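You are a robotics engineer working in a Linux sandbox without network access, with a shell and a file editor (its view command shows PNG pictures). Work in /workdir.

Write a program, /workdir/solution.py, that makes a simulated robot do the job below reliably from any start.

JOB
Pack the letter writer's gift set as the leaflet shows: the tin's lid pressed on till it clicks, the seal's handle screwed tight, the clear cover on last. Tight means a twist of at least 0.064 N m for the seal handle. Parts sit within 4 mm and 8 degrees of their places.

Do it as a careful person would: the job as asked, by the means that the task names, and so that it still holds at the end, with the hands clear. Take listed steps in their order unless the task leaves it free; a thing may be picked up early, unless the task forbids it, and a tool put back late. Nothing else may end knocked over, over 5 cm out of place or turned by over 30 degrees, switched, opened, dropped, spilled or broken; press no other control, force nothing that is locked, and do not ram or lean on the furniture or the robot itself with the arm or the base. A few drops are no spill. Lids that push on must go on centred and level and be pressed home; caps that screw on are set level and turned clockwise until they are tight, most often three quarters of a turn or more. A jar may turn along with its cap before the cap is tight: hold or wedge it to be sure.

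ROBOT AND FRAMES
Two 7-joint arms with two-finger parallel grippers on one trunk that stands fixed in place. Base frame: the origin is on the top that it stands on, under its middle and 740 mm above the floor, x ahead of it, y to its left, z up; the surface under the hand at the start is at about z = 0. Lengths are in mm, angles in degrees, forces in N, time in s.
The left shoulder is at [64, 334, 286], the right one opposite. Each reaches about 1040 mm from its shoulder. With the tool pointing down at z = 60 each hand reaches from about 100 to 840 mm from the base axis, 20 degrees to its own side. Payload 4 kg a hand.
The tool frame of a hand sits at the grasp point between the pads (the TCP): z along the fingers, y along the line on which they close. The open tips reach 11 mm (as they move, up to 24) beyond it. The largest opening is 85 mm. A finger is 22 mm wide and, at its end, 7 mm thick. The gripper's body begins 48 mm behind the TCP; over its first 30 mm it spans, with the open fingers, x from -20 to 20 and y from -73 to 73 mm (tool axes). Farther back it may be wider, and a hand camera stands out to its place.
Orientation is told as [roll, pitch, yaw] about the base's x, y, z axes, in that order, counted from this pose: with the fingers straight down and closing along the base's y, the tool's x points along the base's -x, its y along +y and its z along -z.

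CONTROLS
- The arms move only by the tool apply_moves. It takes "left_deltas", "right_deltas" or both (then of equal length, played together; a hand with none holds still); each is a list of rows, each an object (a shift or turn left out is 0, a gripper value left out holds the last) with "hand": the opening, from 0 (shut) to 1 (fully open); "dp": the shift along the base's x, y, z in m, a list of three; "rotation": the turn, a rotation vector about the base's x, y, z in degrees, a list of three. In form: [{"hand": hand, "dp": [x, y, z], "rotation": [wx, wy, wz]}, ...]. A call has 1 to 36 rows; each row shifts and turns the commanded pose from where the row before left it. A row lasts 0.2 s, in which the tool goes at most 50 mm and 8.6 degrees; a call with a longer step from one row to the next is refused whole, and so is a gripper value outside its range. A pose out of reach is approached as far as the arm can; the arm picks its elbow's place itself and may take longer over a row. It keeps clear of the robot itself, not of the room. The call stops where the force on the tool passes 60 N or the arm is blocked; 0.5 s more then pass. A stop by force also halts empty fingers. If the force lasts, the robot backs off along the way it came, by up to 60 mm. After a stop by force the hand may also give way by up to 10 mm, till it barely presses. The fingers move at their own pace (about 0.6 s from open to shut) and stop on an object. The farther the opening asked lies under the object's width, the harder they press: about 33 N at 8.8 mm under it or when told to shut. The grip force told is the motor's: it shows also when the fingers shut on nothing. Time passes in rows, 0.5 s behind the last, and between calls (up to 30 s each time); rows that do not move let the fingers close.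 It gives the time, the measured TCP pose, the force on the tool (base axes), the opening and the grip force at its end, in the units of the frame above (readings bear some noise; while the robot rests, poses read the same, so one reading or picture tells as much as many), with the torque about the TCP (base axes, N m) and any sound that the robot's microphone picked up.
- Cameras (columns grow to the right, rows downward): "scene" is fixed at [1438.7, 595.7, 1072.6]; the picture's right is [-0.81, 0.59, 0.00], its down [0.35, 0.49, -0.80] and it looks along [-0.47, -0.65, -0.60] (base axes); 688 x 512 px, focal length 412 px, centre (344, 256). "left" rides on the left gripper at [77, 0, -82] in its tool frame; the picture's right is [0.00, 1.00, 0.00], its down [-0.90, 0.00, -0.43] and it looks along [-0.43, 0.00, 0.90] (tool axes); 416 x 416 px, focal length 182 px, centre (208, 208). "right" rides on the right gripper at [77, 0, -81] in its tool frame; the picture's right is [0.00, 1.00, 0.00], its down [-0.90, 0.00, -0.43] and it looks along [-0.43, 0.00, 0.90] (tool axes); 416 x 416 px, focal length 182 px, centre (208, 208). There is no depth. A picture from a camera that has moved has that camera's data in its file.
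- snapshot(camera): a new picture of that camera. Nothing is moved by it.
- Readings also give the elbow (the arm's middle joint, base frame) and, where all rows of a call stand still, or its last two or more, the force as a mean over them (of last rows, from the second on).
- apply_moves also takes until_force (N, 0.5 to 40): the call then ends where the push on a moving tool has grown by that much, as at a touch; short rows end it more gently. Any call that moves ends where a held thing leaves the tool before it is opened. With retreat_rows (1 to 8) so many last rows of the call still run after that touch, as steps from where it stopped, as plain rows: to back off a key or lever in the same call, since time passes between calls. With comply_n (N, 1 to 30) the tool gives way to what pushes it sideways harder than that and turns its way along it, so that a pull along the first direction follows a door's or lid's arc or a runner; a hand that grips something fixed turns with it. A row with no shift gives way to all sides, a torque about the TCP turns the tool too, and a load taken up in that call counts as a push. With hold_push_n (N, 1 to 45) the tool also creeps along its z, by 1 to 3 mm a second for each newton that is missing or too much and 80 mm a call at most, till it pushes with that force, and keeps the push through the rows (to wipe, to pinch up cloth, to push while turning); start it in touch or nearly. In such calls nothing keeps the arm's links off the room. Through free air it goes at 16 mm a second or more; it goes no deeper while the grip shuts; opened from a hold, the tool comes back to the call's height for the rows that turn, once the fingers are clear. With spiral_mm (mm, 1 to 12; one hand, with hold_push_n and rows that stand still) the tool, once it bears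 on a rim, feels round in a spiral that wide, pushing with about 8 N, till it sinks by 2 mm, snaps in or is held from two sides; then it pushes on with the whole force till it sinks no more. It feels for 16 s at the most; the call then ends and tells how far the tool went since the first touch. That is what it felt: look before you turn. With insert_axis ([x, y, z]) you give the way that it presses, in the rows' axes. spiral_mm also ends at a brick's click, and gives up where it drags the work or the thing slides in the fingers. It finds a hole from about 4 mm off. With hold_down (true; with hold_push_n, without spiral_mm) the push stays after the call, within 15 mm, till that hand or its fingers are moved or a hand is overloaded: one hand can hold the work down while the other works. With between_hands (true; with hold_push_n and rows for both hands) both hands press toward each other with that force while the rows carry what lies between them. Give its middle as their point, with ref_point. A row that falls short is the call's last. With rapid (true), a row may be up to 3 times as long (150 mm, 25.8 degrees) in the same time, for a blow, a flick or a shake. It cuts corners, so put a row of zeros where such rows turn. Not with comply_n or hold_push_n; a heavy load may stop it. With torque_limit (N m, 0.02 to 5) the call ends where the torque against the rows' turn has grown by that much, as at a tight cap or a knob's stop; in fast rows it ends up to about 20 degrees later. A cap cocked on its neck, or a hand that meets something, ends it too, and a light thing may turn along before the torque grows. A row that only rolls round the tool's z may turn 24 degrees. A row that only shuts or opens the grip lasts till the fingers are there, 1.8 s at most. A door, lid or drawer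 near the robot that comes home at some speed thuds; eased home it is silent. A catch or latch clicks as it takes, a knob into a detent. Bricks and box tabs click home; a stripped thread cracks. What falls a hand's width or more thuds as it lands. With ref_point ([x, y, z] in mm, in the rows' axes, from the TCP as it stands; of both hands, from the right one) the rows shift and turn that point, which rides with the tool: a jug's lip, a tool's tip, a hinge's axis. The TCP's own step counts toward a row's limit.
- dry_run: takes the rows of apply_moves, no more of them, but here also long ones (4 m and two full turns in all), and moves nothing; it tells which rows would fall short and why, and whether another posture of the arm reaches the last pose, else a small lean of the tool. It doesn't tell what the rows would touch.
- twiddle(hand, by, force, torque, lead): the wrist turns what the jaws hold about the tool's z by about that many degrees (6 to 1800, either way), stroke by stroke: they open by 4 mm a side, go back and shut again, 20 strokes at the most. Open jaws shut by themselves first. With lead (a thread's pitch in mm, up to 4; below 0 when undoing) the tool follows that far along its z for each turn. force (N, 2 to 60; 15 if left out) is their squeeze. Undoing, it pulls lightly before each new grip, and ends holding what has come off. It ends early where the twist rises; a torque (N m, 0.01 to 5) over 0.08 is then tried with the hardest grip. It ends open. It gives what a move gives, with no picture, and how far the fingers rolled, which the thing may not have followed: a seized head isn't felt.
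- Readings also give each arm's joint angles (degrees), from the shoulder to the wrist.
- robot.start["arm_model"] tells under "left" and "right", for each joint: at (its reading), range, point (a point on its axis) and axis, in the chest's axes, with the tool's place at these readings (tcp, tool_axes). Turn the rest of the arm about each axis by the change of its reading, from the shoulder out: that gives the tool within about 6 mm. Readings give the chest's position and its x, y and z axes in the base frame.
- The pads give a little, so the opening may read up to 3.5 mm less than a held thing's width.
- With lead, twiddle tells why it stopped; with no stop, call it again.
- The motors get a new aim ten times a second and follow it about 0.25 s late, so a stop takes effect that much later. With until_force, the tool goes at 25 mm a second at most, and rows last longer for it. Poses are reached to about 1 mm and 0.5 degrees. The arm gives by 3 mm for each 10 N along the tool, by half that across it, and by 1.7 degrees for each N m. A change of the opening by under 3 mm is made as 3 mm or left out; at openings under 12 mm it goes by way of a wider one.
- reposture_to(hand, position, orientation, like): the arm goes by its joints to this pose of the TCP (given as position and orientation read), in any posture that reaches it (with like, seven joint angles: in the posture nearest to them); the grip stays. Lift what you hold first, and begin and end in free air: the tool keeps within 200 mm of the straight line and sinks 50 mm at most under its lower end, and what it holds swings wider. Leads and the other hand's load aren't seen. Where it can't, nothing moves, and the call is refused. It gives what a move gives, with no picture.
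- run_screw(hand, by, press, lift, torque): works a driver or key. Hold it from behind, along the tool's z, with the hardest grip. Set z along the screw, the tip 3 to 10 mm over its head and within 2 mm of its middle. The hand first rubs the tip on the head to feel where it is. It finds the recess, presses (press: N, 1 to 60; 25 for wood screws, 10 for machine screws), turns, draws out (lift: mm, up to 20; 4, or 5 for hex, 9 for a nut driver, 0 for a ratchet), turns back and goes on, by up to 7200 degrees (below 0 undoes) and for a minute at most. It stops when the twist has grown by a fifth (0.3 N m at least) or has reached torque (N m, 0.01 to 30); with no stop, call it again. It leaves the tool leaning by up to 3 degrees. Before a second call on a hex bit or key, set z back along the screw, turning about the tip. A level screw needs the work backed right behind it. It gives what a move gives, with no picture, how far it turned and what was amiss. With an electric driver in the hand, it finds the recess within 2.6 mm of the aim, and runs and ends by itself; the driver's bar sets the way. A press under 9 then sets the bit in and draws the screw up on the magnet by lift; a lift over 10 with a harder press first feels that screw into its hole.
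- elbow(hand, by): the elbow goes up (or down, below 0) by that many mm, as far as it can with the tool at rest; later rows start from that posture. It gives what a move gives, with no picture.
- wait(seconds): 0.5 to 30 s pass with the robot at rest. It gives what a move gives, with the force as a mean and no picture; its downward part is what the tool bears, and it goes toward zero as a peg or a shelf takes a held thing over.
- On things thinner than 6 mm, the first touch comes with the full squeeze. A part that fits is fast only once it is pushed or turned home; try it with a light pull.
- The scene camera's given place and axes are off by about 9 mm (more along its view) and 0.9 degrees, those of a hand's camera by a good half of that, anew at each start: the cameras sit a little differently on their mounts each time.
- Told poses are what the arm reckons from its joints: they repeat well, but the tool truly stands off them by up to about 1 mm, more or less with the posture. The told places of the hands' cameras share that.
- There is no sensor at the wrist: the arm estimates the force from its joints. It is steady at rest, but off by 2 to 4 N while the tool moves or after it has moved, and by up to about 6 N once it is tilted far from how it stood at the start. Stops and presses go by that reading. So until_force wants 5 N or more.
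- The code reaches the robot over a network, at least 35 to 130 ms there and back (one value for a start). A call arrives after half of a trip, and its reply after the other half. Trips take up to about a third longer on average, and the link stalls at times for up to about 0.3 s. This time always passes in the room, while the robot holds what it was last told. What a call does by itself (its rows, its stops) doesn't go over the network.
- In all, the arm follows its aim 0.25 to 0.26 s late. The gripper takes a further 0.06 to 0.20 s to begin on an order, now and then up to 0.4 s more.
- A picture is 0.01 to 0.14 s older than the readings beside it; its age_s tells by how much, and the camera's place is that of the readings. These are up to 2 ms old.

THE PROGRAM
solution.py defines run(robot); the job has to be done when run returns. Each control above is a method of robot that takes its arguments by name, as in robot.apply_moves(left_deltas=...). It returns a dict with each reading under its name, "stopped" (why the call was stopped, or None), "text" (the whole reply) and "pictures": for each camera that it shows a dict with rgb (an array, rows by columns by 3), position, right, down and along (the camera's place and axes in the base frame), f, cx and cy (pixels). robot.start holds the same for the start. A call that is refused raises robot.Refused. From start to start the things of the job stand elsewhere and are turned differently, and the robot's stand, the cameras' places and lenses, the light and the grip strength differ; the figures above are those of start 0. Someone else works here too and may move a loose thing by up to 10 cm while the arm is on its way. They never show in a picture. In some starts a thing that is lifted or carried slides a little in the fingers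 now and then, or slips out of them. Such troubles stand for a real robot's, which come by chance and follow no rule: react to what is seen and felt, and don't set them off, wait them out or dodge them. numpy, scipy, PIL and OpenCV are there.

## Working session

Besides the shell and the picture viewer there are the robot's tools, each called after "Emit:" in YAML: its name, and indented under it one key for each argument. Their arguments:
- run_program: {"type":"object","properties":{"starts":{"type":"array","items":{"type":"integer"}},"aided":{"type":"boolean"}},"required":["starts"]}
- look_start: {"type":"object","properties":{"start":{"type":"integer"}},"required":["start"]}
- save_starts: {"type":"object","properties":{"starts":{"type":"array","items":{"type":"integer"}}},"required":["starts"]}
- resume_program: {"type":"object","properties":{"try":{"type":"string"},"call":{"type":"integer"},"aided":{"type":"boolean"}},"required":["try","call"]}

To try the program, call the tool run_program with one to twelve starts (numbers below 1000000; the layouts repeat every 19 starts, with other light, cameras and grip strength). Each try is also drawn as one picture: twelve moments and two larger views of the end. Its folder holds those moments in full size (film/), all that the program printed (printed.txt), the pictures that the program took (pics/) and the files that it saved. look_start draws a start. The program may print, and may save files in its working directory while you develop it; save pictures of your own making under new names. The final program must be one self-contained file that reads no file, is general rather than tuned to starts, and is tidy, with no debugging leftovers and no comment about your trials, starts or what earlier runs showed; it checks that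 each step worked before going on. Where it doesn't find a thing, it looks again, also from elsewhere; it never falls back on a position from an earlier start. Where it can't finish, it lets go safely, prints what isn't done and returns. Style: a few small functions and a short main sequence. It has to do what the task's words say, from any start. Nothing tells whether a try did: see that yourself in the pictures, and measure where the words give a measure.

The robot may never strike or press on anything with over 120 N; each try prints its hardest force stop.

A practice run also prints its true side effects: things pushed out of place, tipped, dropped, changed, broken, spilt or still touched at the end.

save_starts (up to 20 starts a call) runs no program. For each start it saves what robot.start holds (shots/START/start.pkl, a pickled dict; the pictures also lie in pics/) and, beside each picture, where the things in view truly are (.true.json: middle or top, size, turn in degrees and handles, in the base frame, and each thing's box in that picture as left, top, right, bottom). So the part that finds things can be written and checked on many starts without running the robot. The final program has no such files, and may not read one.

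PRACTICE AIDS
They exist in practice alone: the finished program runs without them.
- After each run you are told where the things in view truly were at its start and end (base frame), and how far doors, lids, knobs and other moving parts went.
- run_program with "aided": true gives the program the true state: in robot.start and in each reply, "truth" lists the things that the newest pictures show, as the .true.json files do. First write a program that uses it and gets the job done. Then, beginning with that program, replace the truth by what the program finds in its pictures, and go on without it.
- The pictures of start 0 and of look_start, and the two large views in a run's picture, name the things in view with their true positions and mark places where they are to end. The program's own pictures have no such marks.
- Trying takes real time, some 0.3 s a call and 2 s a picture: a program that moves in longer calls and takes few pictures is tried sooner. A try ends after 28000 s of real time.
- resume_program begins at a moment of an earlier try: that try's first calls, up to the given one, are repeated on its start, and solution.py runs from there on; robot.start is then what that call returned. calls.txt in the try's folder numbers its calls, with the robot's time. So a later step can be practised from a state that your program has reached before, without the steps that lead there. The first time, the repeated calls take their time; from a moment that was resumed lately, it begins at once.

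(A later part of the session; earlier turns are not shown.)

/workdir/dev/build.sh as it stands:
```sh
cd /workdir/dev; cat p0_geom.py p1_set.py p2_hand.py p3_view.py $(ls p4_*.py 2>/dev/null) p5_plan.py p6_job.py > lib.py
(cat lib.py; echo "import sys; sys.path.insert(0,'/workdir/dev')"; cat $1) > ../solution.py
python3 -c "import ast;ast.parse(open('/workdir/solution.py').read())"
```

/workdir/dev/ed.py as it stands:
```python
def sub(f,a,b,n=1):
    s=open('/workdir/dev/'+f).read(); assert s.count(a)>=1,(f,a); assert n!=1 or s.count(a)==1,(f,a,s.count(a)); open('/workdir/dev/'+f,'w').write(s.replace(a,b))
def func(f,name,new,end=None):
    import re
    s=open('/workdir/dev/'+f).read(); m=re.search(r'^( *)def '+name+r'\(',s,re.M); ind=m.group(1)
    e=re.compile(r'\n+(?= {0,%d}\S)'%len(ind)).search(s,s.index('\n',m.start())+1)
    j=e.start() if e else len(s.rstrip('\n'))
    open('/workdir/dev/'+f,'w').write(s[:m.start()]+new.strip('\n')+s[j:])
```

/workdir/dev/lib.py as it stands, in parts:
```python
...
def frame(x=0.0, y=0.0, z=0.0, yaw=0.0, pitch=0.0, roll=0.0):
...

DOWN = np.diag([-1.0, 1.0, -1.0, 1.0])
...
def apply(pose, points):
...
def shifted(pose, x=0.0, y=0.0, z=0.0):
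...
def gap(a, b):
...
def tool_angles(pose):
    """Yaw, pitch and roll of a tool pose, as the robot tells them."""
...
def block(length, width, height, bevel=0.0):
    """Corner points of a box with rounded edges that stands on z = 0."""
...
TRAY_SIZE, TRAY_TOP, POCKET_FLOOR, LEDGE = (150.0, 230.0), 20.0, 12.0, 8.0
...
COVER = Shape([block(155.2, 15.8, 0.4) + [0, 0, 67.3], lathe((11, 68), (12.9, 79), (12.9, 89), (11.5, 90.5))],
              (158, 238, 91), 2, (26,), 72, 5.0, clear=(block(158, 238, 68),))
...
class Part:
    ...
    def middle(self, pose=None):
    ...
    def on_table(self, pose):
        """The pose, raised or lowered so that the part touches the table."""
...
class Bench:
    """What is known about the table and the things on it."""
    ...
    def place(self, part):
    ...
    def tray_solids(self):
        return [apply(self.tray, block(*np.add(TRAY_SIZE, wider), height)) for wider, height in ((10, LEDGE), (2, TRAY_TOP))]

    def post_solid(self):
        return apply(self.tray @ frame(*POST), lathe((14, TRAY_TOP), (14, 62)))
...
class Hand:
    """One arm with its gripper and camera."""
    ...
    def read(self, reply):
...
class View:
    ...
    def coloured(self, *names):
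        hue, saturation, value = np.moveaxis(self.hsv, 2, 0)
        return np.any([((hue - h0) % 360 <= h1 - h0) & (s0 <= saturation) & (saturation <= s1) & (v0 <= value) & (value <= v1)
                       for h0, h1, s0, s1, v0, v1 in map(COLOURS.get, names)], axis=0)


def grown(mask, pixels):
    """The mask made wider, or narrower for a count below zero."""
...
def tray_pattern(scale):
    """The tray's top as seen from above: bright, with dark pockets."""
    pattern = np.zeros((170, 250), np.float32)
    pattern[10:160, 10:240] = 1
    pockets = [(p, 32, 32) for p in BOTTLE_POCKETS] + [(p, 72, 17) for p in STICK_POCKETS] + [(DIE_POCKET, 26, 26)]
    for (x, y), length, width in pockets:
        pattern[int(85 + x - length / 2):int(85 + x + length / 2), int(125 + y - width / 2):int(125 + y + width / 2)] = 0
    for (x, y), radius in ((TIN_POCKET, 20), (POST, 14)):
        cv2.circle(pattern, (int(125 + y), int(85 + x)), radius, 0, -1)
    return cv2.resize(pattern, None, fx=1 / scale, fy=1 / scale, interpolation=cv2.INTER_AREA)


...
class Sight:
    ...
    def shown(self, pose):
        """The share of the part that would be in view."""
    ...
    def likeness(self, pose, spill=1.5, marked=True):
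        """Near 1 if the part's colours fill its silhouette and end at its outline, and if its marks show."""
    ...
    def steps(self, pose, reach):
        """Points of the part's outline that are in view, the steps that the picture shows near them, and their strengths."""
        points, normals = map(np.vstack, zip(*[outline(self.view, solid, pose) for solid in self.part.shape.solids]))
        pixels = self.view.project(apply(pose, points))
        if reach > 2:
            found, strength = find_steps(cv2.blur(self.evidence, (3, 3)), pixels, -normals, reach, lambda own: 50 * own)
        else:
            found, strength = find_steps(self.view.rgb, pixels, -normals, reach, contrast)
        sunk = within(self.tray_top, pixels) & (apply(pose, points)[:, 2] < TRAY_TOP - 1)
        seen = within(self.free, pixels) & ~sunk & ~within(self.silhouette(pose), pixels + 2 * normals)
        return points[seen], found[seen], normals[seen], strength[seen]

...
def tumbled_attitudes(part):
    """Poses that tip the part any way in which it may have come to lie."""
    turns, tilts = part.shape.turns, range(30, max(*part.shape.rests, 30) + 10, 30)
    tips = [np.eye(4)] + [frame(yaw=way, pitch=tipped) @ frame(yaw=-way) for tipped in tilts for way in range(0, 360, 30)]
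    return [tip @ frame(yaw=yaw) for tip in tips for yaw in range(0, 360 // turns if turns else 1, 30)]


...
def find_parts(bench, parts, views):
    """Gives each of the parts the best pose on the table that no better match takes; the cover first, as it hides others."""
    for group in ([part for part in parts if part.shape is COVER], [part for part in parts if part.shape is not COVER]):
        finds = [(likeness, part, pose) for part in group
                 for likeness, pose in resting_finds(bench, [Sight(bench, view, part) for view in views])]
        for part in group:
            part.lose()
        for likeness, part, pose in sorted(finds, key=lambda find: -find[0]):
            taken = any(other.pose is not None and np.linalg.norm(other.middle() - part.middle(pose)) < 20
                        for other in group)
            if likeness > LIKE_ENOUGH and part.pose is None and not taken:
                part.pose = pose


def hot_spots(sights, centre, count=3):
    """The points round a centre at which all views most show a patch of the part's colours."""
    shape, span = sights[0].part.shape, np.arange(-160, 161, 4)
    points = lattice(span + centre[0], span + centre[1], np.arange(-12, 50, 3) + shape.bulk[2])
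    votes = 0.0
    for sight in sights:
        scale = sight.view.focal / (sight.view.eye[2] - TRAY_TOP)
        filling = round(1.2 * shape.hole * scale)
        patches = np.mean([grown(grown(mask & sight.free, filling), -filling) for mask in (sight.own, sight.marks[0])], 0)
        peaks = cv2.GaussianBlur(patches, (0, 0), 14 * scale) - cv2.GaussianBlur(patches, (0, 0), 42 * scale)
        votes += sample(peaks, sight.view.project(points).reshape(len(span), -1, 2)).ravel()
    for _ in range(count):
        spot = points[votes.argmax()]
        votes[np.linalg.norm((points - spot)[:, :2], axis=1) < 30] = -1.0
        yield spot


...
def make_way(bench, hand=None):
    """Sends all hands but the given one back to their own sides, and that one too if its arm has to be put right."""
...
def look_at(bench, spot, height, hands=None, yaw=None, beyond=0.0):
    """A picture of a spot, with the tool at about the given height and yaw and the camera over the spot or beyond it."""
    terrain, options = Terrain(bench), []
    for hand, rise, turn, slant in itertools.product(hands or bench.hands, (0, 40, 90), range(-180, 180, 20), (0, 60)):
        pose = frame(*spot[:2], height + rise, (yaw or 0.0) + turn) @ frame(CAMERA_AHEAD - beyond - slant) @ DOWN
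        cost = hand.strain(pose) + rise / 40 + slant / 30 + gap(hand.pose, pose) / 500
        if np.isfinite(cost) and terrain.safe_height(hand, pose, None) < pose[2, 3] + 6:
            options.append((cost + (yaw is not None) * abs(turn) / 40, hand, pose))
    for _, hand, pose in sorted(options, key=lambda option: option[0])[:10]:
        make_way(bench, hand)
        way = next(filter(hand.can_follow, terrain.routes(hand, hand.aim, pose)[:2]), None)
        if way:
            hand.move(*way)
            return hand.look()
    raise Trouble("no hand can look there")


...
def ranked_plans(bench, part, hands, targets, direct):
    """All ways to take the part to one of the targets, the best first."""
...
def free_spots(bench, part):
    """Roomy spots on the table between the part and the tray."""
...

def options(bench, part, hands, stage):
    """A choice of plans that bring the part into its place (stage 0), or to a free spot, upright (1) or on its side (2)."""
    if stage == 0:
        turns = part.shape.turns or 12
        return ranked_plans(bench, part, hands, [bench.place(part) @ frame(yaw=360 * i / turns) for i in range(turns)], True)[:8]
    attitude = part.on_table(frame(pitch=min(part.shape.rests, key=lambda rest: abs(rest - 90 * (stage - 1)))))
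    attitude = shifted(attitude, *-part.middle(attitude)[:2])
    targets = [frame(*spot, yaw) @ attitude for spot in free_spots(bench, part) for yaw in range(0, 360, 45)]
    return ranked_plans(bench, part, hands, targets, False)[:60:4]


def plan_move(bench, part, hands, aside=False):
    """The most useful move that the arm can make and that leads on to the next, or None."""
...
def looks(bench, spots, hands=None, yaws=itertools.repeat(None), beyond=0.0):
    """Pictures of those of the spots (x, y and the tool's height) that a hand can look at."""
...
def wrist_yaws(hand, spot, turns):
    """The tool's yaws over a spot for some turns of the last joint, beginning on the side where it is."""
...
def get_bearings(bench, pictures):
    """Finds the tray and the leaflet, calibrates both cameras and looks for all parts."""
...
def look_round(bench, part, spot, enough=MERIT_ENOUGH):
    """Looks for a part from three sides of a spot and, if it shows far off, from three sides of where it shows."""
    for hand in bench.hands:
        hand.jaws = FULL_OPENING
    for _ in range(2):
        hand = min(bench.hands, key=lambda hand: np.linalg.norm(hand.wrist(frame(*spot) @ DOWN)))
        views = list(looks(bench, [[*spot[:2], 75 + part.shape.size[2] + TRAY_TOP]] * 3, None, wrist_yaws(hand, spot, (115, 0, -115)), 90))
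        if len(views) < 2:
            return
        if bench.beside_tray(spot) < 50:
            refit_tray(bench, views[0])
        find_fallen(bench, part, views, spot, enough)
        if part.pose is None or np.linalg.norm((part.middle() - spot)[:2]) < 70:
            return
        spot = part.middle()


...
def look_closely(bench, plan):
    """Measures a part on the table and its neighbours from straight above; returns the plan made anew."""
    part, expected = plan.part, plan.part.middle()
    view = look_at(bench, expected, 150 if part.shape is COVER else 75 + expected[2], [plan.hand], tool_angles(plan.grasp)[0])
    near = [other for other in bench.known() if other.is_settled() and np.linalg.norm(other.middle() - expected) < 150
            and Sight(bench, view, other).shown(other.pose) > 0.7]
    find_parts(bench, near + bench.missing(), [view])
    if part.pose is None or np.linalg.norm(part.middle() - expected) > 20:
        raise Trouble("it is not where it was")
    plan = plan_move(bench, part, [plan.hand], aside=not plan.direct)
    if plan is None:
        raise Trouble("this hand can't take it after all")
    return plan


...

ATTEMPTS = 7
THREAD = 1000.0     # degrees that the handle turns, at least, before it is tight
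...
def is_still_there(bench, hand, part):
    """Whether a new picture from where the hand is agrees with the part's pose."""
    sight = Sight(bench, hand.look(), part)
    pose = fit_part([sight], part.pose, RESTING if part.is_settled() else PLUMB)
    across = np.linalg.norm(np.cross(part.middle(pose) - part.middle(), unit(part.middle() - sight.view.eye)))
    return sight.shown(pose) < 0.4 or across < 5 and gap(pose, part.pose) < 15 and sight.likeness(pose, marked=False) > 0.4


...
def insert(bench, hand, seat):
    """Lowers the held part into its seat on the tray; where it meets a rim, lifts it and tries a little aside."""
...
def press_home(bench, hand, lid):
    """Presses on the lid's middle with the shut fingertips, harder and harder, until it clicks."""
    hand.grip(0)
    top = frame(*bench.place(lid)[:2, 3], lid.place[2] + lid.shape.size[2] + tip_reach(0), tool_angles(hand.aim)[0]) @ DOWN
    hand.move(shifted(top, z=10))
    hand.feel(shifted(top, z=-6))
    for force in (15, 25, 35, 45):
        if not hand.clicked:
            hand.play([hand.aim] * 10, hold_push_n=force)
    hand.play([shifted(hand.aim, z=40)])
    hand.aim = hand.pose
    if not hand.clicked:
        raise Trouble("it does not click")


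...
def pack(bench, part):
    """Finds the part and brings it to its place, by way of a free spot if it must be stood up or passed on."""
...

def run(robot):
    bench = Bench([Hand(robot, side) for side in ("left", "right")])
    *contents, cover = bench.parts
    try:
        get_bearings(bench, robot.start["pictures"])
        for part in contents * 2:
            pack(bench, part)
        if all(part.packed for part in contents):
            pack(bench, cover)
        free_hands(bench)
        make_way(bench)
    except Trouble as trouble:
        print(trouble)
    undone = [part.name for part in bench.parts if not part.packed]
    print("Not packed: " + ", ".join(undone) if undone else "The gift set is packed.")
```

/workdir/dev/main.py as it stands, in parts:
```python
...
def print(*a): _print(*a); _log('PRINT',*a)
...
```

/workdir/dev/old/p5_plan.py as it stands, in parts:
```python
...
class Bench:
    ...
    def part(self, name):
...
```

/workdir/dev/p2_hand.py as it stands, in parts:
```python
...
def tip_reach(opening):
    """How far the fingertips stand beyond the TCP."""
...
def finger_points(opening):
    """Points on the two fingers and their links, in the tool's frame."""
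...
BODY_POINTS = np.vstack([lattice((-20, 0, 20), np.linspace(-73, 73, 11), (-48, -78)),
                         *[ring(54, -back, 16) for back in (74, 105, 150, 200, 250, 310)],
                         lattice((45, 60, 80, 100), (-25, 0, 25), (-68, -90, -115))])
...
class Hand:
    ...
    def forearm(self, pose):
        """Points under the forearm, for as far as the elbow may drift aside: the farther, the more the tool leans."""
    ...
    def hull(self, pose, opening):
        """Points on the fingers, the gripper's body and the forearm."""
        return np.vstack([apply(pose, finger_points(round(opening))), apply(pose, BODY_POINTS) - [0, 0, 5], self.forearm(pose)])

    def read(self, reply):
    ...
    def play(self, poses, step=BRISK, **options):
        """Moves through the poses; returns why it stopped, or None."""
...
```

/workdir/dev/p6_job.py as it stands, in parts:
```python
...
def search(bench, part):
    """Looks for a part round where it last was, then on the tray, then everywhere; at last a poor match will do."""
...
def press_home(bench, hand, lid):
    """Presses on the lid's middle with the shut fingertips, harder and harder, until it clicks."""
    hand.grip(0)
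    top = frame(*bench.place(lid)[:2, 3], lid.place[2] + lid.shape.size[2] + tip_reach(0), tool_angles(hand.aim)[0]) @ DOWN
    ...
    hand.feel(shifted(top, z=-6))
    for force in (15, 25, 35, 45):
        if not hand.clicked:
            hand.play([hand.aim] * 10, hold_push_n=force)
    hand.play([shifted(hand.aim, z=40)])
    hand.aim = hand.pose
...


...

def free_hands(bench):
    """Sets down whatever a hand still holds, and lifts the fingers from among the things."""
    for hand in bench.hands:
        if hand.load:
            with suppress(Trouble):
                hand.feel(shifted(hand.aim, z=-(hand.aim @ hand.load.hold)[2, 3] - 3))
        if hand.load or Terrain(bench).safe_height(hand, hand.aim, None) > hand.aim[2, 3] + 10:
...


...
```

```bash
cd /workdir/dev; sed -n '126,166p;840,870p' ../runs/023_start14/log.txt | cut -c1-330; echo; grep -h -E "heard" ../runs/0{13,14,15,17,18,21,23}_*/log.txt | sed -E 's/.*\] (\w+ \w+ n=[0-9]+ \{[^}]*\}|\w+ \w+ n=[0-9]+).*p=\[([^]]*)\].*F=\[([^]]*)\].*op=([0-9.]*).*(heard[^|]*).*/\1 p=\2 F=\3 op=\4 \5/' | grep -v thud | head -50
```

```text
#57 snap 21 left round
SEARCH ; gold wax stick ROUND 3 [295.0, 271.0, 8.0] ([-0.1, -1.0, -0.5, -0.0], 0) ('true', [-205.0, 268.0, 8.0], 0, 'fit tilt', 0) True
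   dry left_ every row is in reach 1.4
#58 [123|146] apply left n=14  p=[483.1, 484.5, 379.6] o=[0.1, -0.3, -160.0] F=[-1.7, 0.6, -0.4] op=85.2 g=0.2 q=[12, 23, 53, 71, -18, 94, 17] 
   dry right every row is in reach 0.8
#59 [132|154] apply right n=24  p=[214.6, 280.4, 111.1] o=[0.3, 0.1, -87.2] F=[0.6, -0.3, -0.7] op=85.2 g=0.0 q=[53, 69, -69, 57, 62, 85, -13] 
#60 [133|156] elbow right n=0 {'by': 250} p=[214.4, 280.4, 110.8] o=[0.3, 0.1, -87.2] F=[-0.4, 0.8, -0.1] op=85.2 g=0.2 q=[54, 67, -63, 57, 56, 82, -11] 
#61 snap 22 right round
   dry right every row is in reach 0.2
#62 [137|160] apply right n=12  p=[226.0, 271.0, 109.9] o=[0.1, 0.2, -162.0] F=[1.7, -0.2, -1.4] op=85.2 g=0.1 q=[56, 61, -50, 59, 44, 76, -80] 
#63 [139|162] elbow right n=0 {'by': 250} p=[225.7, 270.6, 109.8] o=[0.1, 0.2, -162.0] F=[0.5, -0.4, -1.1] op=85.2 g=0.0 q=[67, 54, -17, 60, 15, 68, -65] 
#64 snap 23 right round
   dry right every row is in reach 0.4
#65 [145|167] apply right n=13  p=[210.2, 279.3, 109.8] o=[0.1, 0.0, -77.2] F=[1.2, -0.9, -0.9] op=85.2 g=0.0 q=[52, 74, -80, 58, 71, 91, -6] 
#66 [146|168] elbow right n=0 {'by': 250} p=[210.5, 279.5, 110.2] o=[0.2, 0.1, -77.4] F=[1.2, -0.9, -0.9] op=85.2 g=0.0 q=[52, 74, -80, 58, 71, 91, -6] 
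#67 snap 24 right round
SEARCH ; gold wax stick ROUND 3 [214.0, 267.0, 7.0] ([0.3, -0.4, -0.5, -0.1], 0) ('true', [-205.0, 268.0, 8.0], 0, 'fit tilt', 0) True
   dry right right hand would fall short: row 4 (row 4: the arm would meet the other arm; short by 9.0 mm and 0.0 degrees; another posture of the arm reaches the last pose) 1.3
   dry right every row is in reach 0.3
PLAN gold wax stick right w 15 15 direct True [-113.  -15.   -0.] [216.6 272.9  33.1]
   dry right right hand would fall short: row 1 (row 1: the arm would meet the other arm; short by 33.0 mm and 7.0 degrees; another posture of the arm reaches the last pose) 0.2
   dry right right hand would fall short: row 1, 2, 3, 4 (row 1: the arm would meet the other arm; short by 67.0 mm and 0.0 degrees; another posture of the arm reaches the last pose) 0.2
   dry right right hand would fall short: row 1, 2 (row 1: the arm would meet the other arm; short by 26.0 mm and 7.0 degrees; another posture of the arm reaches the last pose) 0.2
   dry right right hand would fall short: row 1, 2, 3 (row 1: the arm would meet the other arm; short by 60.0 mm and 8.0 degrees; another posture of the arm reaches the last pose) 0.2
   dry right right hand would fall short: row 1, 2, 3, 4 (row 1: the arm would meet the other arm; short by 85.0 mm and 0.0 degrees; another posture of the arm reaches the last pose) 0.2
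   dry right right hand would fall short: row 1, 2 (row 1: the arm would meet the other arm; short by 26.0 mm and 4.0 degrees; another posture of the arm reaches the last pose) 0.2
   dry right right hand would fall short: row 1, 2, 3, 4, 5 (row 1: the arm would meet the other arm; short by 14.0 mm and 7.0 degrees; another posture of the arm reaches the last pose) 0.3
   dry right right hand would fall short: row 1, 2, 3 (row 1: the arm would meet the other arm; short by 32.0 mm and 6.0 degrees; another posture of the arm reaches the last pose) 0.2
   dry right right hand would fall short: row 1, 2, 3 (row 1: the arm would meet the other arm; short by 60.0 mm and 8.0 degrees; another posture of the arm reaches the last pose) 0.4
   dry right right hand would fall short: row 1, 2, 3 (row 1: the arm would meet the other arm; short by 25.0 mm and 7.0 degrees; another posture of the arm reaches the last pose) 0.3
   dry right right hand would fall short: row 1, 2, 3, 4 (row 1: the arm would meet the other arm; short by 67.0 mm and 0.0 degrees; another posture of the arm reaches the last pose) 0.4
   dry right right hand would fall short: row 1, 2 (row 1: the arm would meet the other arm; short by 35.0 mm and 7.0 degrees; another posture of the arm reaches the last pose) 0.3
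   dry right right hand would fall short: row 1 (row 1: the arm would meet the other arm; short by 19.0 mm and 0.0 degrees; another posture of the arm reaches the last pose) 0.3
   dry right right hand would fall short: row 1, 2, 3 (row 1: the arm would meet the other arm; short by 32.0 mm and 3.0 degrees; another posture of the arm reaches the last pose) 0.3
   dry right right hand would fall short: row 1, 2, 3, 4, 5, 6, 7 (row 1: the arm would meet the other arm; short by 10.0 mm and 8.0 degrees; no clear posture reaches the last pose from here; it does with the tool turned by [10.0, 11.0, 0.0] degrees about the base axes) 0.3
   dry right right hand would fall short: row 1, 2, 3, 4 (row 1: the arm would meet the other arm; short by 28.0 mm and 8.0 degrees; no clear posture reaches the last pose from here; it does with the tool turned by [10.0, 11.0, 0.0] degrees about the base axes) 0.3
   dry right right hand would fall short: row 1, 2, 3, 4, 5, 6, 7, 8, 9, 10 (row 1: the arm would meet the other arm; short by 7.0 mm and 8.0 degrees; no clear posture reaches the last pose from here; it does with the tool turned by [13.0, 7.0, 0.0] degrees about the base  0.4
   dry right right hand would fall short: row 1, 2, 3, 4, 5, 6 (row 1: the arm would meet the other arm; short by 20.0 mm and 8.0 degrees; no clear posture reaches the last pose from here; it does with the tool turned by [13.0, 7.0, 0.0] degrees about the base axes) 0.3
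   dry right right hand would fall short: row 1, 2, 3, 4 (row 1: the arm would meet the other arm; short by 50.0 mm and 8.0 degrees; another posture of the arm reaches the last pose) 0.3
   dry right right hand would fall short: row 1, 2, 3 (row 1: the arm would meet the other arm; short by 23.0 mm and 8.0 degrees; another posture of the arm reaches the last pose) 0.2
PRINT gold wax stick: no hand can look there
   like 0.98 shown 0.6
   SITS yellow tape roll True ([-0.6, -0.0, -0.5, 0.0], 0)
   dry right every row is in reach 0.6
PLAN gold wax stick right w 15 15 direct True [-113.  -15.   -0.] [216.6 272.9  33.1]
   dry right every row is in reach 0.3
#322 [678|1073] apply right n=15  p=[279.1, 225.7, 122.0] o=[0.1, -0.4, -33.0] F=[-0.3, -0.1, -0.2] op=47.3 g=0.1 q=[69, 48, 0, 67, 0, 64, 78] 
#323 snap 91 right close
   dry right every row is in reach 0.7
PLAN gold wax stick right w 15 15 direct True [-113.  -15.    0.] [216.4 272.8  33.1]
   close ([0.2, -0.5, -0.5, -0.1], 0)
   dry right every row is in reach 0.3
#324 [682|1078] apply right n=13  p=[216.5, 274.1, 52.5] o=[-0.3, -15.1, -113.0] F=[-0.4, 1.4, 0.9] op=25.2 g=0.0 q=[78, 71, 16, 33, -17, 93, -2] 
#325 [683|1079] apply right n=1  p=[216.4, 272.2, 49.7] o=[-0.2, -15.3, -113.0] F=[-1.9, 1.0, 0.7] op=25.2 g=0.1 q=[78, 71, 16, 33, -17, 92, -2] 
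#326 snap 92 right sighted
   like 0.99 shown 1.0
   still True ([0.2, -0.5, -0.5, -0.1], 0)
#327 [684|1081] apply right n=4 {'until_force': 7.0} p=[216.5, 273.1, 33.2] o=[-0.1, -14.8, -113.0] F=[0.9, 0.6, 0.2] op=25.2 g=0.1 q=[78, 72, 16, 35, -16, 90, -2] 
   felt [0.1 0.3 0.1]
#328 [686|1083] apply right n=1  p=[216.6, 272.9, 33.2] o=[-0.1, -14.8, -113.0] F=[1.0, 0.2, 1.0] op=15.1 g=19.2 q=[78, 72, 16, 35, -16, 90, -2] 
   hold [ 2.7  0.  33.6]
   dry right every row is in reach 0.5
#329 [693|1096] apply right n=32  p=[456.3, -69.3, 80.9] o=[0.2, -14.9, 179.9] F=[-0.3, -0.1, -1.1] op=14.9 g=18.7 q=[44, 48, 27, 85, -27, 69, -8] 
#330 snap 93 right above
   tray True [420.1, -0.8] 0.0 load ([-0.7, 0.6, 0.2, -0.0], 1)
#331 [694|1099] apply right n=1 {'until_force': 7.0} p=[455.9, -69.8, 75.8] o=[0.0, -15.3, 180.0] F=[-0.4, 0.0, -0.7] op=14.9 g=19.4 q=[44, 48, 27, 85, -28, 68, -8] 
   felt [-0.3 -0.   0. ]
#332 [696|1102] apply right n=6 {'until_force': 7.0} p=[456.4, -70.0, 47.9] o=[-0.2, -14.7, 180.0] F=[-0.3, -0.5, 0.3] op=14.9 g=18.6 q=[44, 50, 27, 86, -30, 64, -6] 
   felt [ 0.2 -0.2  0. ]
#333 [696|1104] apply right n=1  p=[456.2, -70.0, 48.0] o=[-0.2, -14.7, -180.0] F=[-0.2, -0.5, 0.2] op=21.1 g=0.1 q=[44, 50, 27, 86, -30, 64, -6] 
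#334 [697|1106] apply right n=1  p=[456.4, -69.7, 96.4] o=[-0.3, -14.5, 180.0] F=[-0.7, 0.9, 0.0] op=21.1 g=0.1 q=[44, 46, 28, 85, -27, 70, -8] 
#335 snap 94 right placed

apply right n=10 {'hold_push_n': 25} p=346.4, -94.9, 60.8 F=-2.1, -1.9, 24.6 op=0.0 heard: snap
apply left n=10 {'hold_push_n': 25} p=375.2, 84.8, 61.1 F=-2.7, 4.0, 24.5 op=0.0 heard: snap
apply left n=10 {'hold_push_n': 25} p=375.9, 84.2, 61.6 F=-2.8, 2.3, 24.3 op=0.0 heard: snap
apply left n=10 {'hold_push_n': 25} p=346.2, -92.5, 61.4 F=-4.2, 4.7, 24.7 op=0.0 heard: snap
apply left n=10 {'hold_push_n': 15} p=346.8, -98.3, 61.0 F=-1.8, 3.1, 15.1 op=0.0 heard: snap
apply left n=10 {'hold_push_n': 25} p=381.5, 90.1, 60.9 F=0.3, 0.7, 24.3 op=0.0 heard: snap
apply left n=10 {'hold_push_n': 25} p=377.0, 84.6, 60.9 F=-3.6, 0.2, 25.2 op=0.0 heard: snap
apply left n=10 {'hold_push_n': 15} p=376.4, 86.8, 60.9 F=-1.6, -0.6, 16.3 op=0.0 heard: snap
apply left n=10 {'hold_push_n': 15} p=377.1, -12.3, 61.5 F=-1.4, 0.3, 14.3 op=0.0 heard: snap
apply left n=10 {'hold_push_n': 25} p=374.4, 84.7, 61.2 F=0.9, 2.8, 25.2 op=0.0 heard: snap
apply right n=10 {'hold_push_n': 25} p=338.0, -78.0, 61.3 F=0.3, 0.5, 23.3 op=0.0 heard: snap
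apply left n=10 {'hold_push_n': 15} p=345.7, -98.4, 61.1 F=-0.5, 3.0, 14.5 op=0.0 heard: snap
apply left n=10 {'hold_push_n': 25} p=376.8, -12.2, 61.6 F=-2.1, 2.2, 24.9 op=0.0 heard: snap
apply left n=10 {'hold_push_n': 25} p=374.1, 85.7, 60.7 F=-2.1, 5.0, 26.4 op=0.0 heard: snap
apply left n=10 {'hold_push_n': 25} p=342.3, -93.3, 61.0 F=-4.2, 4.2, 24.5 op=0.0 heard: snap
apply left n=6 {'until_force': 7.0} p=373.4, 81.5, 57.7 F=2.0, -2.2, 0.7 op=38.0 heard: snap 
apply left n=10 {'hold_push_n': 25} p=377.3, 85.6, 61.3 F=-2.1, 2.1, 24.3 op=0.0 heard: snap
apply left n=10 {'hold_push_n': 25} p=346.7, -100.9, 61.3 F=-3.2, 5.5, 24.9 op=0.0 heard: snap
apply left n=10 {'hold_push_n': 25} p=375.6, 84.7, 61.0 F=-4.2, 3.5, 25.3 op=0.0 heard: snap
apply left n=10 {'hold_push_n': 15} p=375.1, 83.0, 61.6 F=-0.2, 1.1, 14.5 op=0.0 heard: snap 
apply left n=10 {'hold_push_n': 15} p=372.5, 83.0, 61.4 F=-1.3, -0.2, 15.2 op=0.0 heard: snap
apply left n=10 {'hold_push_n': 25} p=345.0, -94.9, 61.5 F=-2.3, 4.4, 24.9 op=0.0 heard: snap
apply left n=10 {'hold_push_n': 15} p=346.6, -96.6, 61.2 F=-3.9, 3.6, 16.2 op=0.0 heard: snap
apply left n=10 {'hold_push_n': 25} p=377.4, -14.5, 61.4 F=-4.1, 2.0, 24.8 op=0.0 heard: snap
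apply left n=10 {'hold_push_n': 25} p=375.7, 84.6, 61.2 F=-3.8, 3.3, 24.7 op=0.0 heard: snap
apply left n=3 {'until_force': 7.0} p=346.1, -97.4, 62.9 F=-1.4, 0.2, 1.4 op=0.0 heard: snap 
apply left n=10 {'hold_push_n': 25} p=347.3, -101.0, 61.3 F=-1.5, 4.5, 25.0 op=0.0 heard: snap
```

```bash
cd /workdir/dev; python3 - <<'E'
from ed import *
sub('p6_job.py','''    for force in (15, 25, 35, 45):
        if not hand.clicked:
            hand.play([hand.aim] * 10, hold_push_n=force)
''','''    for force in (20, 32, 45):
        hand.play([hand.aim] * 10, hold_push_n=force)
        if hand.clicked:
            break
''')
sub('p6_job.py','''            free_hands(bench)
            if part.pose is None:
                search(bench, part)
''','''            free_hands(bench)
            if part.pose is None:
                search(bench, part)
            if attempt > 0 and part.failed:
                make_way(bench)
''')
E
cat leaf.py | head -30; ls ../pics ../start0/pics
```

```text
from u import *
import glob
fs=sorted(glob.glob('../runs/003_start0/pics/0*_right.png'))[1:10]
O=np.array([277.,-255,0]); e1=np.array([-9,430,0.]);e1/=np.linalg.norm(e1); e2=np.array([-0.46,-0.01,0.888])
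res=0.3
A,B=np.meshgrid(np.arange(-10,445,res),np.arange(310,-10,-res))
X=O+A[...,None]*e1+B[...,None]*e2
best=np.zeros(A.shape); out=np.zeros(A.shape+(3,),np.uint8)
for f in fs:
    p=pic(f); uv=proj(p,X).astype(np.float32)-.5
    w=(X-p['position'])@p['along']
    ok=(uv[...,0]>1)&(uv[...,0]<414)&(uv[...,1]>1)&(uv[...,1]<245)&(w>0)
    im=cv2.remap(p['rgb'],uv[...,0],uv[...,1],cv2.INTER_CUBIC)
    sc=ok/np.linalg.norm(X-p['position'],axis=-1)
    m=sc>best; out[m]=im[m]; best=np.maximum(best,sc)
save(out,'/tmp/a.png')
../pics:
a.png
a14.png
a7.png
b.png

../start0/pics:
000_left.json
000_left.png
000_right.json
000_right.png
000_scene.json
000_scene.png
```

```bash
cd /workdir/dev; python3 leaf.py; cp /tmp/a.png ../pics/leaflet.png; python3 -c "
from PIL import Image; print(Image.open('/workdir/pics/leaflet.png').size)"
```

```text
(1517, 1067)
```

View /workdir/pics/leaflet.png

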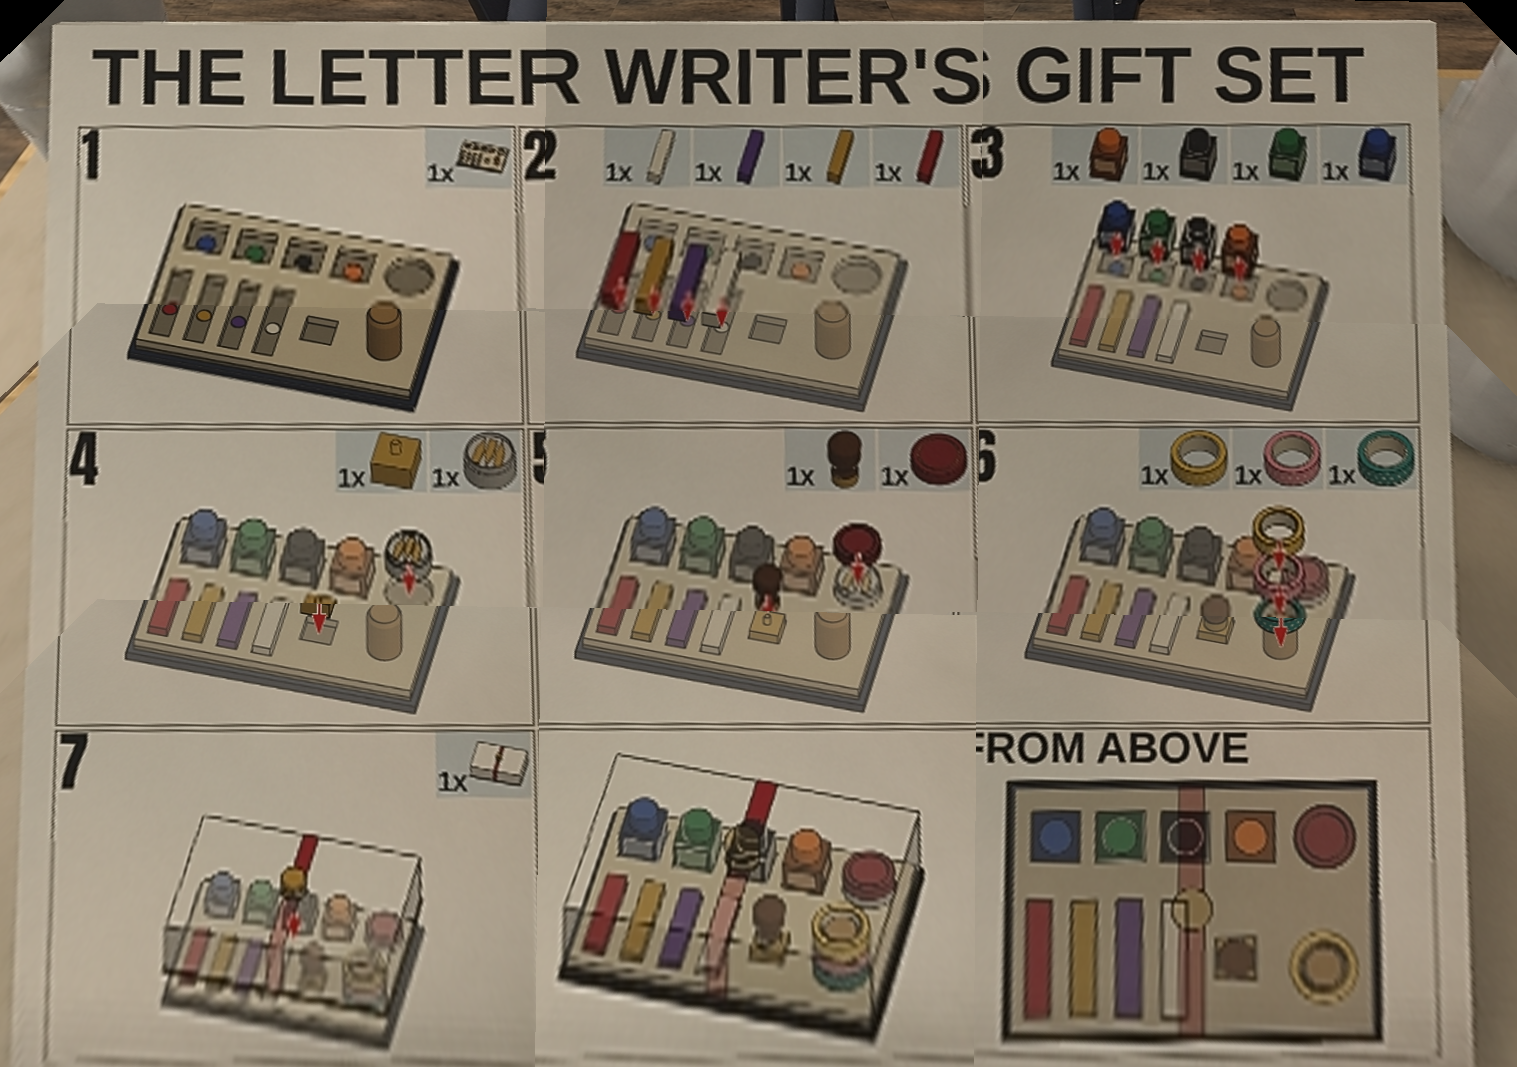

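```bash
cd /workdir/dev; python3 - <<'E'
from ed import *
sub('p6_job.py','if attempt > 0 and part.failed:','if part.failed:')
sub('p6_job.py','ATTEMPTS = 7','ATTEMPTS = 12')
func('p6_job.py','run','''
def run(robot):
    bench = Bench([Hand(robot, side) for side in ("left", "right")])
    *contents, cover = bench.parts
    try:
        get_bearings(bench, robot.start["pictures"])
        for part in contents:
            pack(bench, part)
        for part in [part for part in contents if not part.packed]:
            print(f"{part.name}: tried again, out of the leaflet's order")
            pack(bench, part)
        if all(part.packed for part in contents):
            pack(bench, cover)
        free_hands(bench)
        make_way(bench)
    except Trouble as trouble:
        print(trouble)
    undone = [part.name for part in bench.parts if not part.packed]
    print("Not packed: " + ", ".join(undone) if undone else "The gift set is packed.")
''')
E
sh build.sh /dev/null; awk 'length>120{print FILENAME":"FNR": "length}' p?_*.py; python3 - <<'E'
import ast,re,collections
s=open('/workdir/dev/lib.py').read(); t=ast.parse(s)
words=collections.Counter(re.findall(r'\w+',s))
for n in ast.walk(t):
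    if isinstance(n,(ast.FunctionDef,ast.ClassDef)):
        if words[n.name]<2: print('unused',n.name)
        if isinstance(n,ast.FunctionDef):
            if n.end_lineno-n.lineno>20: print('long',n.name,n.end_lineno-n.lineno)
            used={x.id for x in ast.walk(n) if isinstance(x,ast.Name) and isinstance(x.ctx,ast.Load)}
            for a in n.args.args:
                if a.arg not in used and a.arg!='self': print('unused arg',n.name,a.arg)
            for x in ast.walk(n):
                if isinstance(x,ast.Name) and isinstance(x.ctx,ast.Store) and x.id not in used and x.id!='_': print('unused var',n.name,x.id)
    if isinstance(n,ast.Name) and words[n.id]<2: print('once',n.id)
for k in re.findall(r'^    "(\w+)": \(',s,re.M):
    if s.count(f'"{k}"')<2: print('colour unused',k)
print(len(s.splitlines()))
E
```

```text
p1_set.py:167: 125
p2_hand.py:125: 128
p3_view.py:63: 126
p3_view.py:168: 121
p4_parts.py:73: 125
p4_parts.py:160: 122
p4_parts.py:187: 125
p4_parts.py:208: 122
p5_plan.py:98: 121
p5_plan.py:203: 124
p5_plan.py:206: 129
p6_job.py:91: 139
p6_job.py:118: 126
p6_job.py:142: 123
p6_job.py:215: 123
long put_in 22
unused run
once Exception
once str
once enumerate
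once getattr
1535
```

```bash
cd /workdir/dev; python3 - <<'E'
from ed import *
sub('p1_set.py','''        return [apply(self.tray, block(*np.add(TRAY_SIZE, wider), height)) for wider, height in ((10, LEDGE), (2, TRAY_TOP))]
''','''        return [apply(self.tray, block(*np.add(TRAY_SIZE, wider), height))
                for wider, height in ((10, LEDGE), (2, TRAY_TOP))]
''')
sub('p2_hand.py','''        return np.vstack([apply(pose, finger_points(round(opening))), apply(pose, BODY_POINTS) - [0, 0, 5], self.forearm(pose)])
''','''        fingers, body = apply(pose, finger_points(round(opening))), apply(pose, BODY_POINTS) - [0, 0, 5]
        return np.vstack([fingers, body, self.forearm(pose)])
''')
sub('p3_view.py','''        hue, saturation, value = np.moveaxis(self.hsv, 2, 0)
        return np.any([((hue - h0) % 360 <= h1 - h0) & (s0 <= saturation) & (saturation <= s1) & (v0 <= value) & (value <= v1)
''','''        h, s, v = np.moveaxis(self.hsv, 2, 0)
        return np.any([((h - h0) % 360 <= h1 - h0) & (s0 <= s) & (s <= s1) & (v0 <= v) & (v <= v1)
''')
sub('p3_view.py','''        pattern[int(85 + x - length / 2):int(85 + x + length / 2), int(125 + y - width / 2):int(125 + y + width / 2)] = 0
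''','''        top, left = int(85 + x - length / 2), int(125 + y - width / 2)
        pattern[top:top + length, left:left + width] = 0
''')
sub('p4_parts.py','"""Points of the part\'s outline that are in view, the steps that the picture shows near them, and their strengths."""','"""Points in view on the part\'s outline, the steps in the picture near them, their normals and strengths."""')
sub('p4_parts.py','''    tips = [np.eye(4)] + [frame(yaw=way, pitch=tipped) @ frame(yaw=-way) for tipped in tilts for way in range(0, 360, 30)]
    return [tip @ frame(yaw=yaw) for tip in tips for yaw''','''    tips = [frame(yaw=way, pitch=tipped) @ frame(yaw=-way) for tipped in tilts for way in range(0, 360, 30)]
    return [tip @ frame(yaw=yaw) for tip in (np.eye(4), *tips) for yaw''')
sub('p4_parts.py','"""Gives each of the parts the best pose on the table that no better match takes; the cover first, as it hides others."""','"""Gives each part the best pose on the table that no better match takes; the cover first, as it hides others."""')
sub('p4_parts.py','''        patches = np.mean([grown(grown(mask & sight.free, filling), -filling) for mask in (sight.own, sight.marks[0])], 0)
''','''        masks = sight.own & sight.free, sight.marks[0] & sight.free
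        patches = np.mean([grown(grown(mask, filling), -filling) for mask in masks], 0)
''')
sub('p5_plan.py','"""A picture of a spot, with the tool at about the given height and yaw and the camera over the spot or beyond it."""','"""A picture of a spot, with the tool at about that height and yaw and the camera over the spot or beyond it."""')
func('p5_plan.py','options','''
def options(bench, part, hands, stage):
    """Plans that bring the part into its place (stage 0), or to a free spot, upright (1) or on its side (2)."""
    if stage == 0:
        turns = part.shape.turns or 12
        targets = [bench.place(part) @ frame(yaw=360 * i / turns) for i in range(turns)]
        return ranked_plans(bench, part, hands, targets, True)[:8]
    attitude = part.on_table(frame(pitch=min(part.shape.rests, key=lambda rest: abs(rest - 90 * (stage - 1)))))
    attitude = shifted(attitude, *-part.middle(attitude)[:2])
    targets = [frame(*spot, yaw) @ attitude for spot in free_spots(bench, part) for yaw in range(0, 360, 45)]
    return ranked_plans(bench, part, hands, targets, False)[:60:4]
''')
sub('p6_job.py','''        views = list(looks(bench, [[*spot[:2], 75 + part.shape.size[2] + TRAY_TOP]] * 3, None, wrist_yaws(hand, spot, (115, 0, -115)), 90))
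''','''        over = [*spot[:2], 75 + part.shape.size[2] + TRAY_TOP]
        views = list(looks(bench, [over] * 3, None, wrist_yaws(hand, spot, (115, 0, -115)), 90))
''')
sub('p6_job.py','''    view = look_at(bench, expected, 150 if part.shape is COVER else 75 + expected[2], [plan.hand], tool_angles(plan.grasp)[0])
''','''    height = 150 if part.shape is COVER else 75 + expected[2]
    view = look_at(bench, expected, height, [plan.hand], tool_angles(plan.grasp)[0])
''')
sub('p6_job.py','''    return sight.shown(pose) < 0.4 or across < 5 and gap(pose, part.pose) < 15 and sight.likeness(pose, marked=False) > 0.4
''','''    if sight.shown(pose) < 0.4:
        return True
    return across < 5 and gap(pose, part.pose) < 15 and sight.likeness(pose, marked=False) > 0.4
''')
sub('p6_job.py','''    top = frame(*bench.place(lid)[:2, 3], lid.place[2] + lid.shape.size[2] + tip_reach(0), tool_angles(hand.aim)[0]) @ DOWN
''','''    middle = apply(bench.place(lid), [0, 0, lid.shape.size[2] + tip_reach(0)])
    top = frame(*middle, tool_angles(hand.aim)[0]) @ DOWN
''')
s=open('p0_geom.py').read().rstrip('\n')+'\n'; open('p0_geom.py','w').write(s)
for f in ('p1_set.py','p2_hand.py','p3_view.py','p4_parts.py','p5_plan.py','p6_job.py'):
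    s=open(f).read().strip('\n'); open(f,'w').write('\n\n'+s+'\n')
E
sh build.sh /dev/null; awk 'length>120{print FILENAME":"FNR": "length}' p?_*.py; python3 - <<'E'
import sys; sys.path.insert(0,'/workdir/dev'); sys.path.insert(0,'/workdir/dev/old')
import lib, v22, numpy as np
print(np.abs(lib.tray_pattern(1.0)-v22.tray_pattern(1.0)).sum())
E
cp lib.py old/v23.py; cp lib.py ../solution.py; grep -n -B3 -A1 "^# -----" ../solution.py | head -60
```

```text
0.0
15-from scipy.spatial.transform import Rotation
16-
17-
18:# ---------------------------------------------------------------- geometry
19-
--
114-    return values, misses(values)
115-
116-
117:# ---------------------------------------------------------------- the gift set
118-
--
297-        return solids
298-
299-
300:# ---------------------------------------------------------------- the hands
301-
--
520-        return View(self.robot.snapshot(camera=self.side)["pictures"][self.side], self)
521-
522-
523:# ---------------------------------------------------------------- pictures
524-
--
740-    return poses[score.argmax()]
741-
742-
743:# ---------------------------------------------------------------- the parts in pictures
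744-
--
980-    part.pose = pose if merit > enough else None
981-
982-
983:# ---------------------------------------------------------------- free room and ways through it
984-
--
1092-    raise Trouble("no hand can look there")
1093-
1094-
1095:# ---------------------------------------------------------------- choosing a grip
1096-
--
1215-    raise Trouble("no hand can take it where it lies")
1216-
1217-
1218:# ---------------------------------------------------------------- looking round
1219-
--
1345-    return plan
1346-
1347-
1348:# ---------------------------------------------------------------- handling a part
1349-
```

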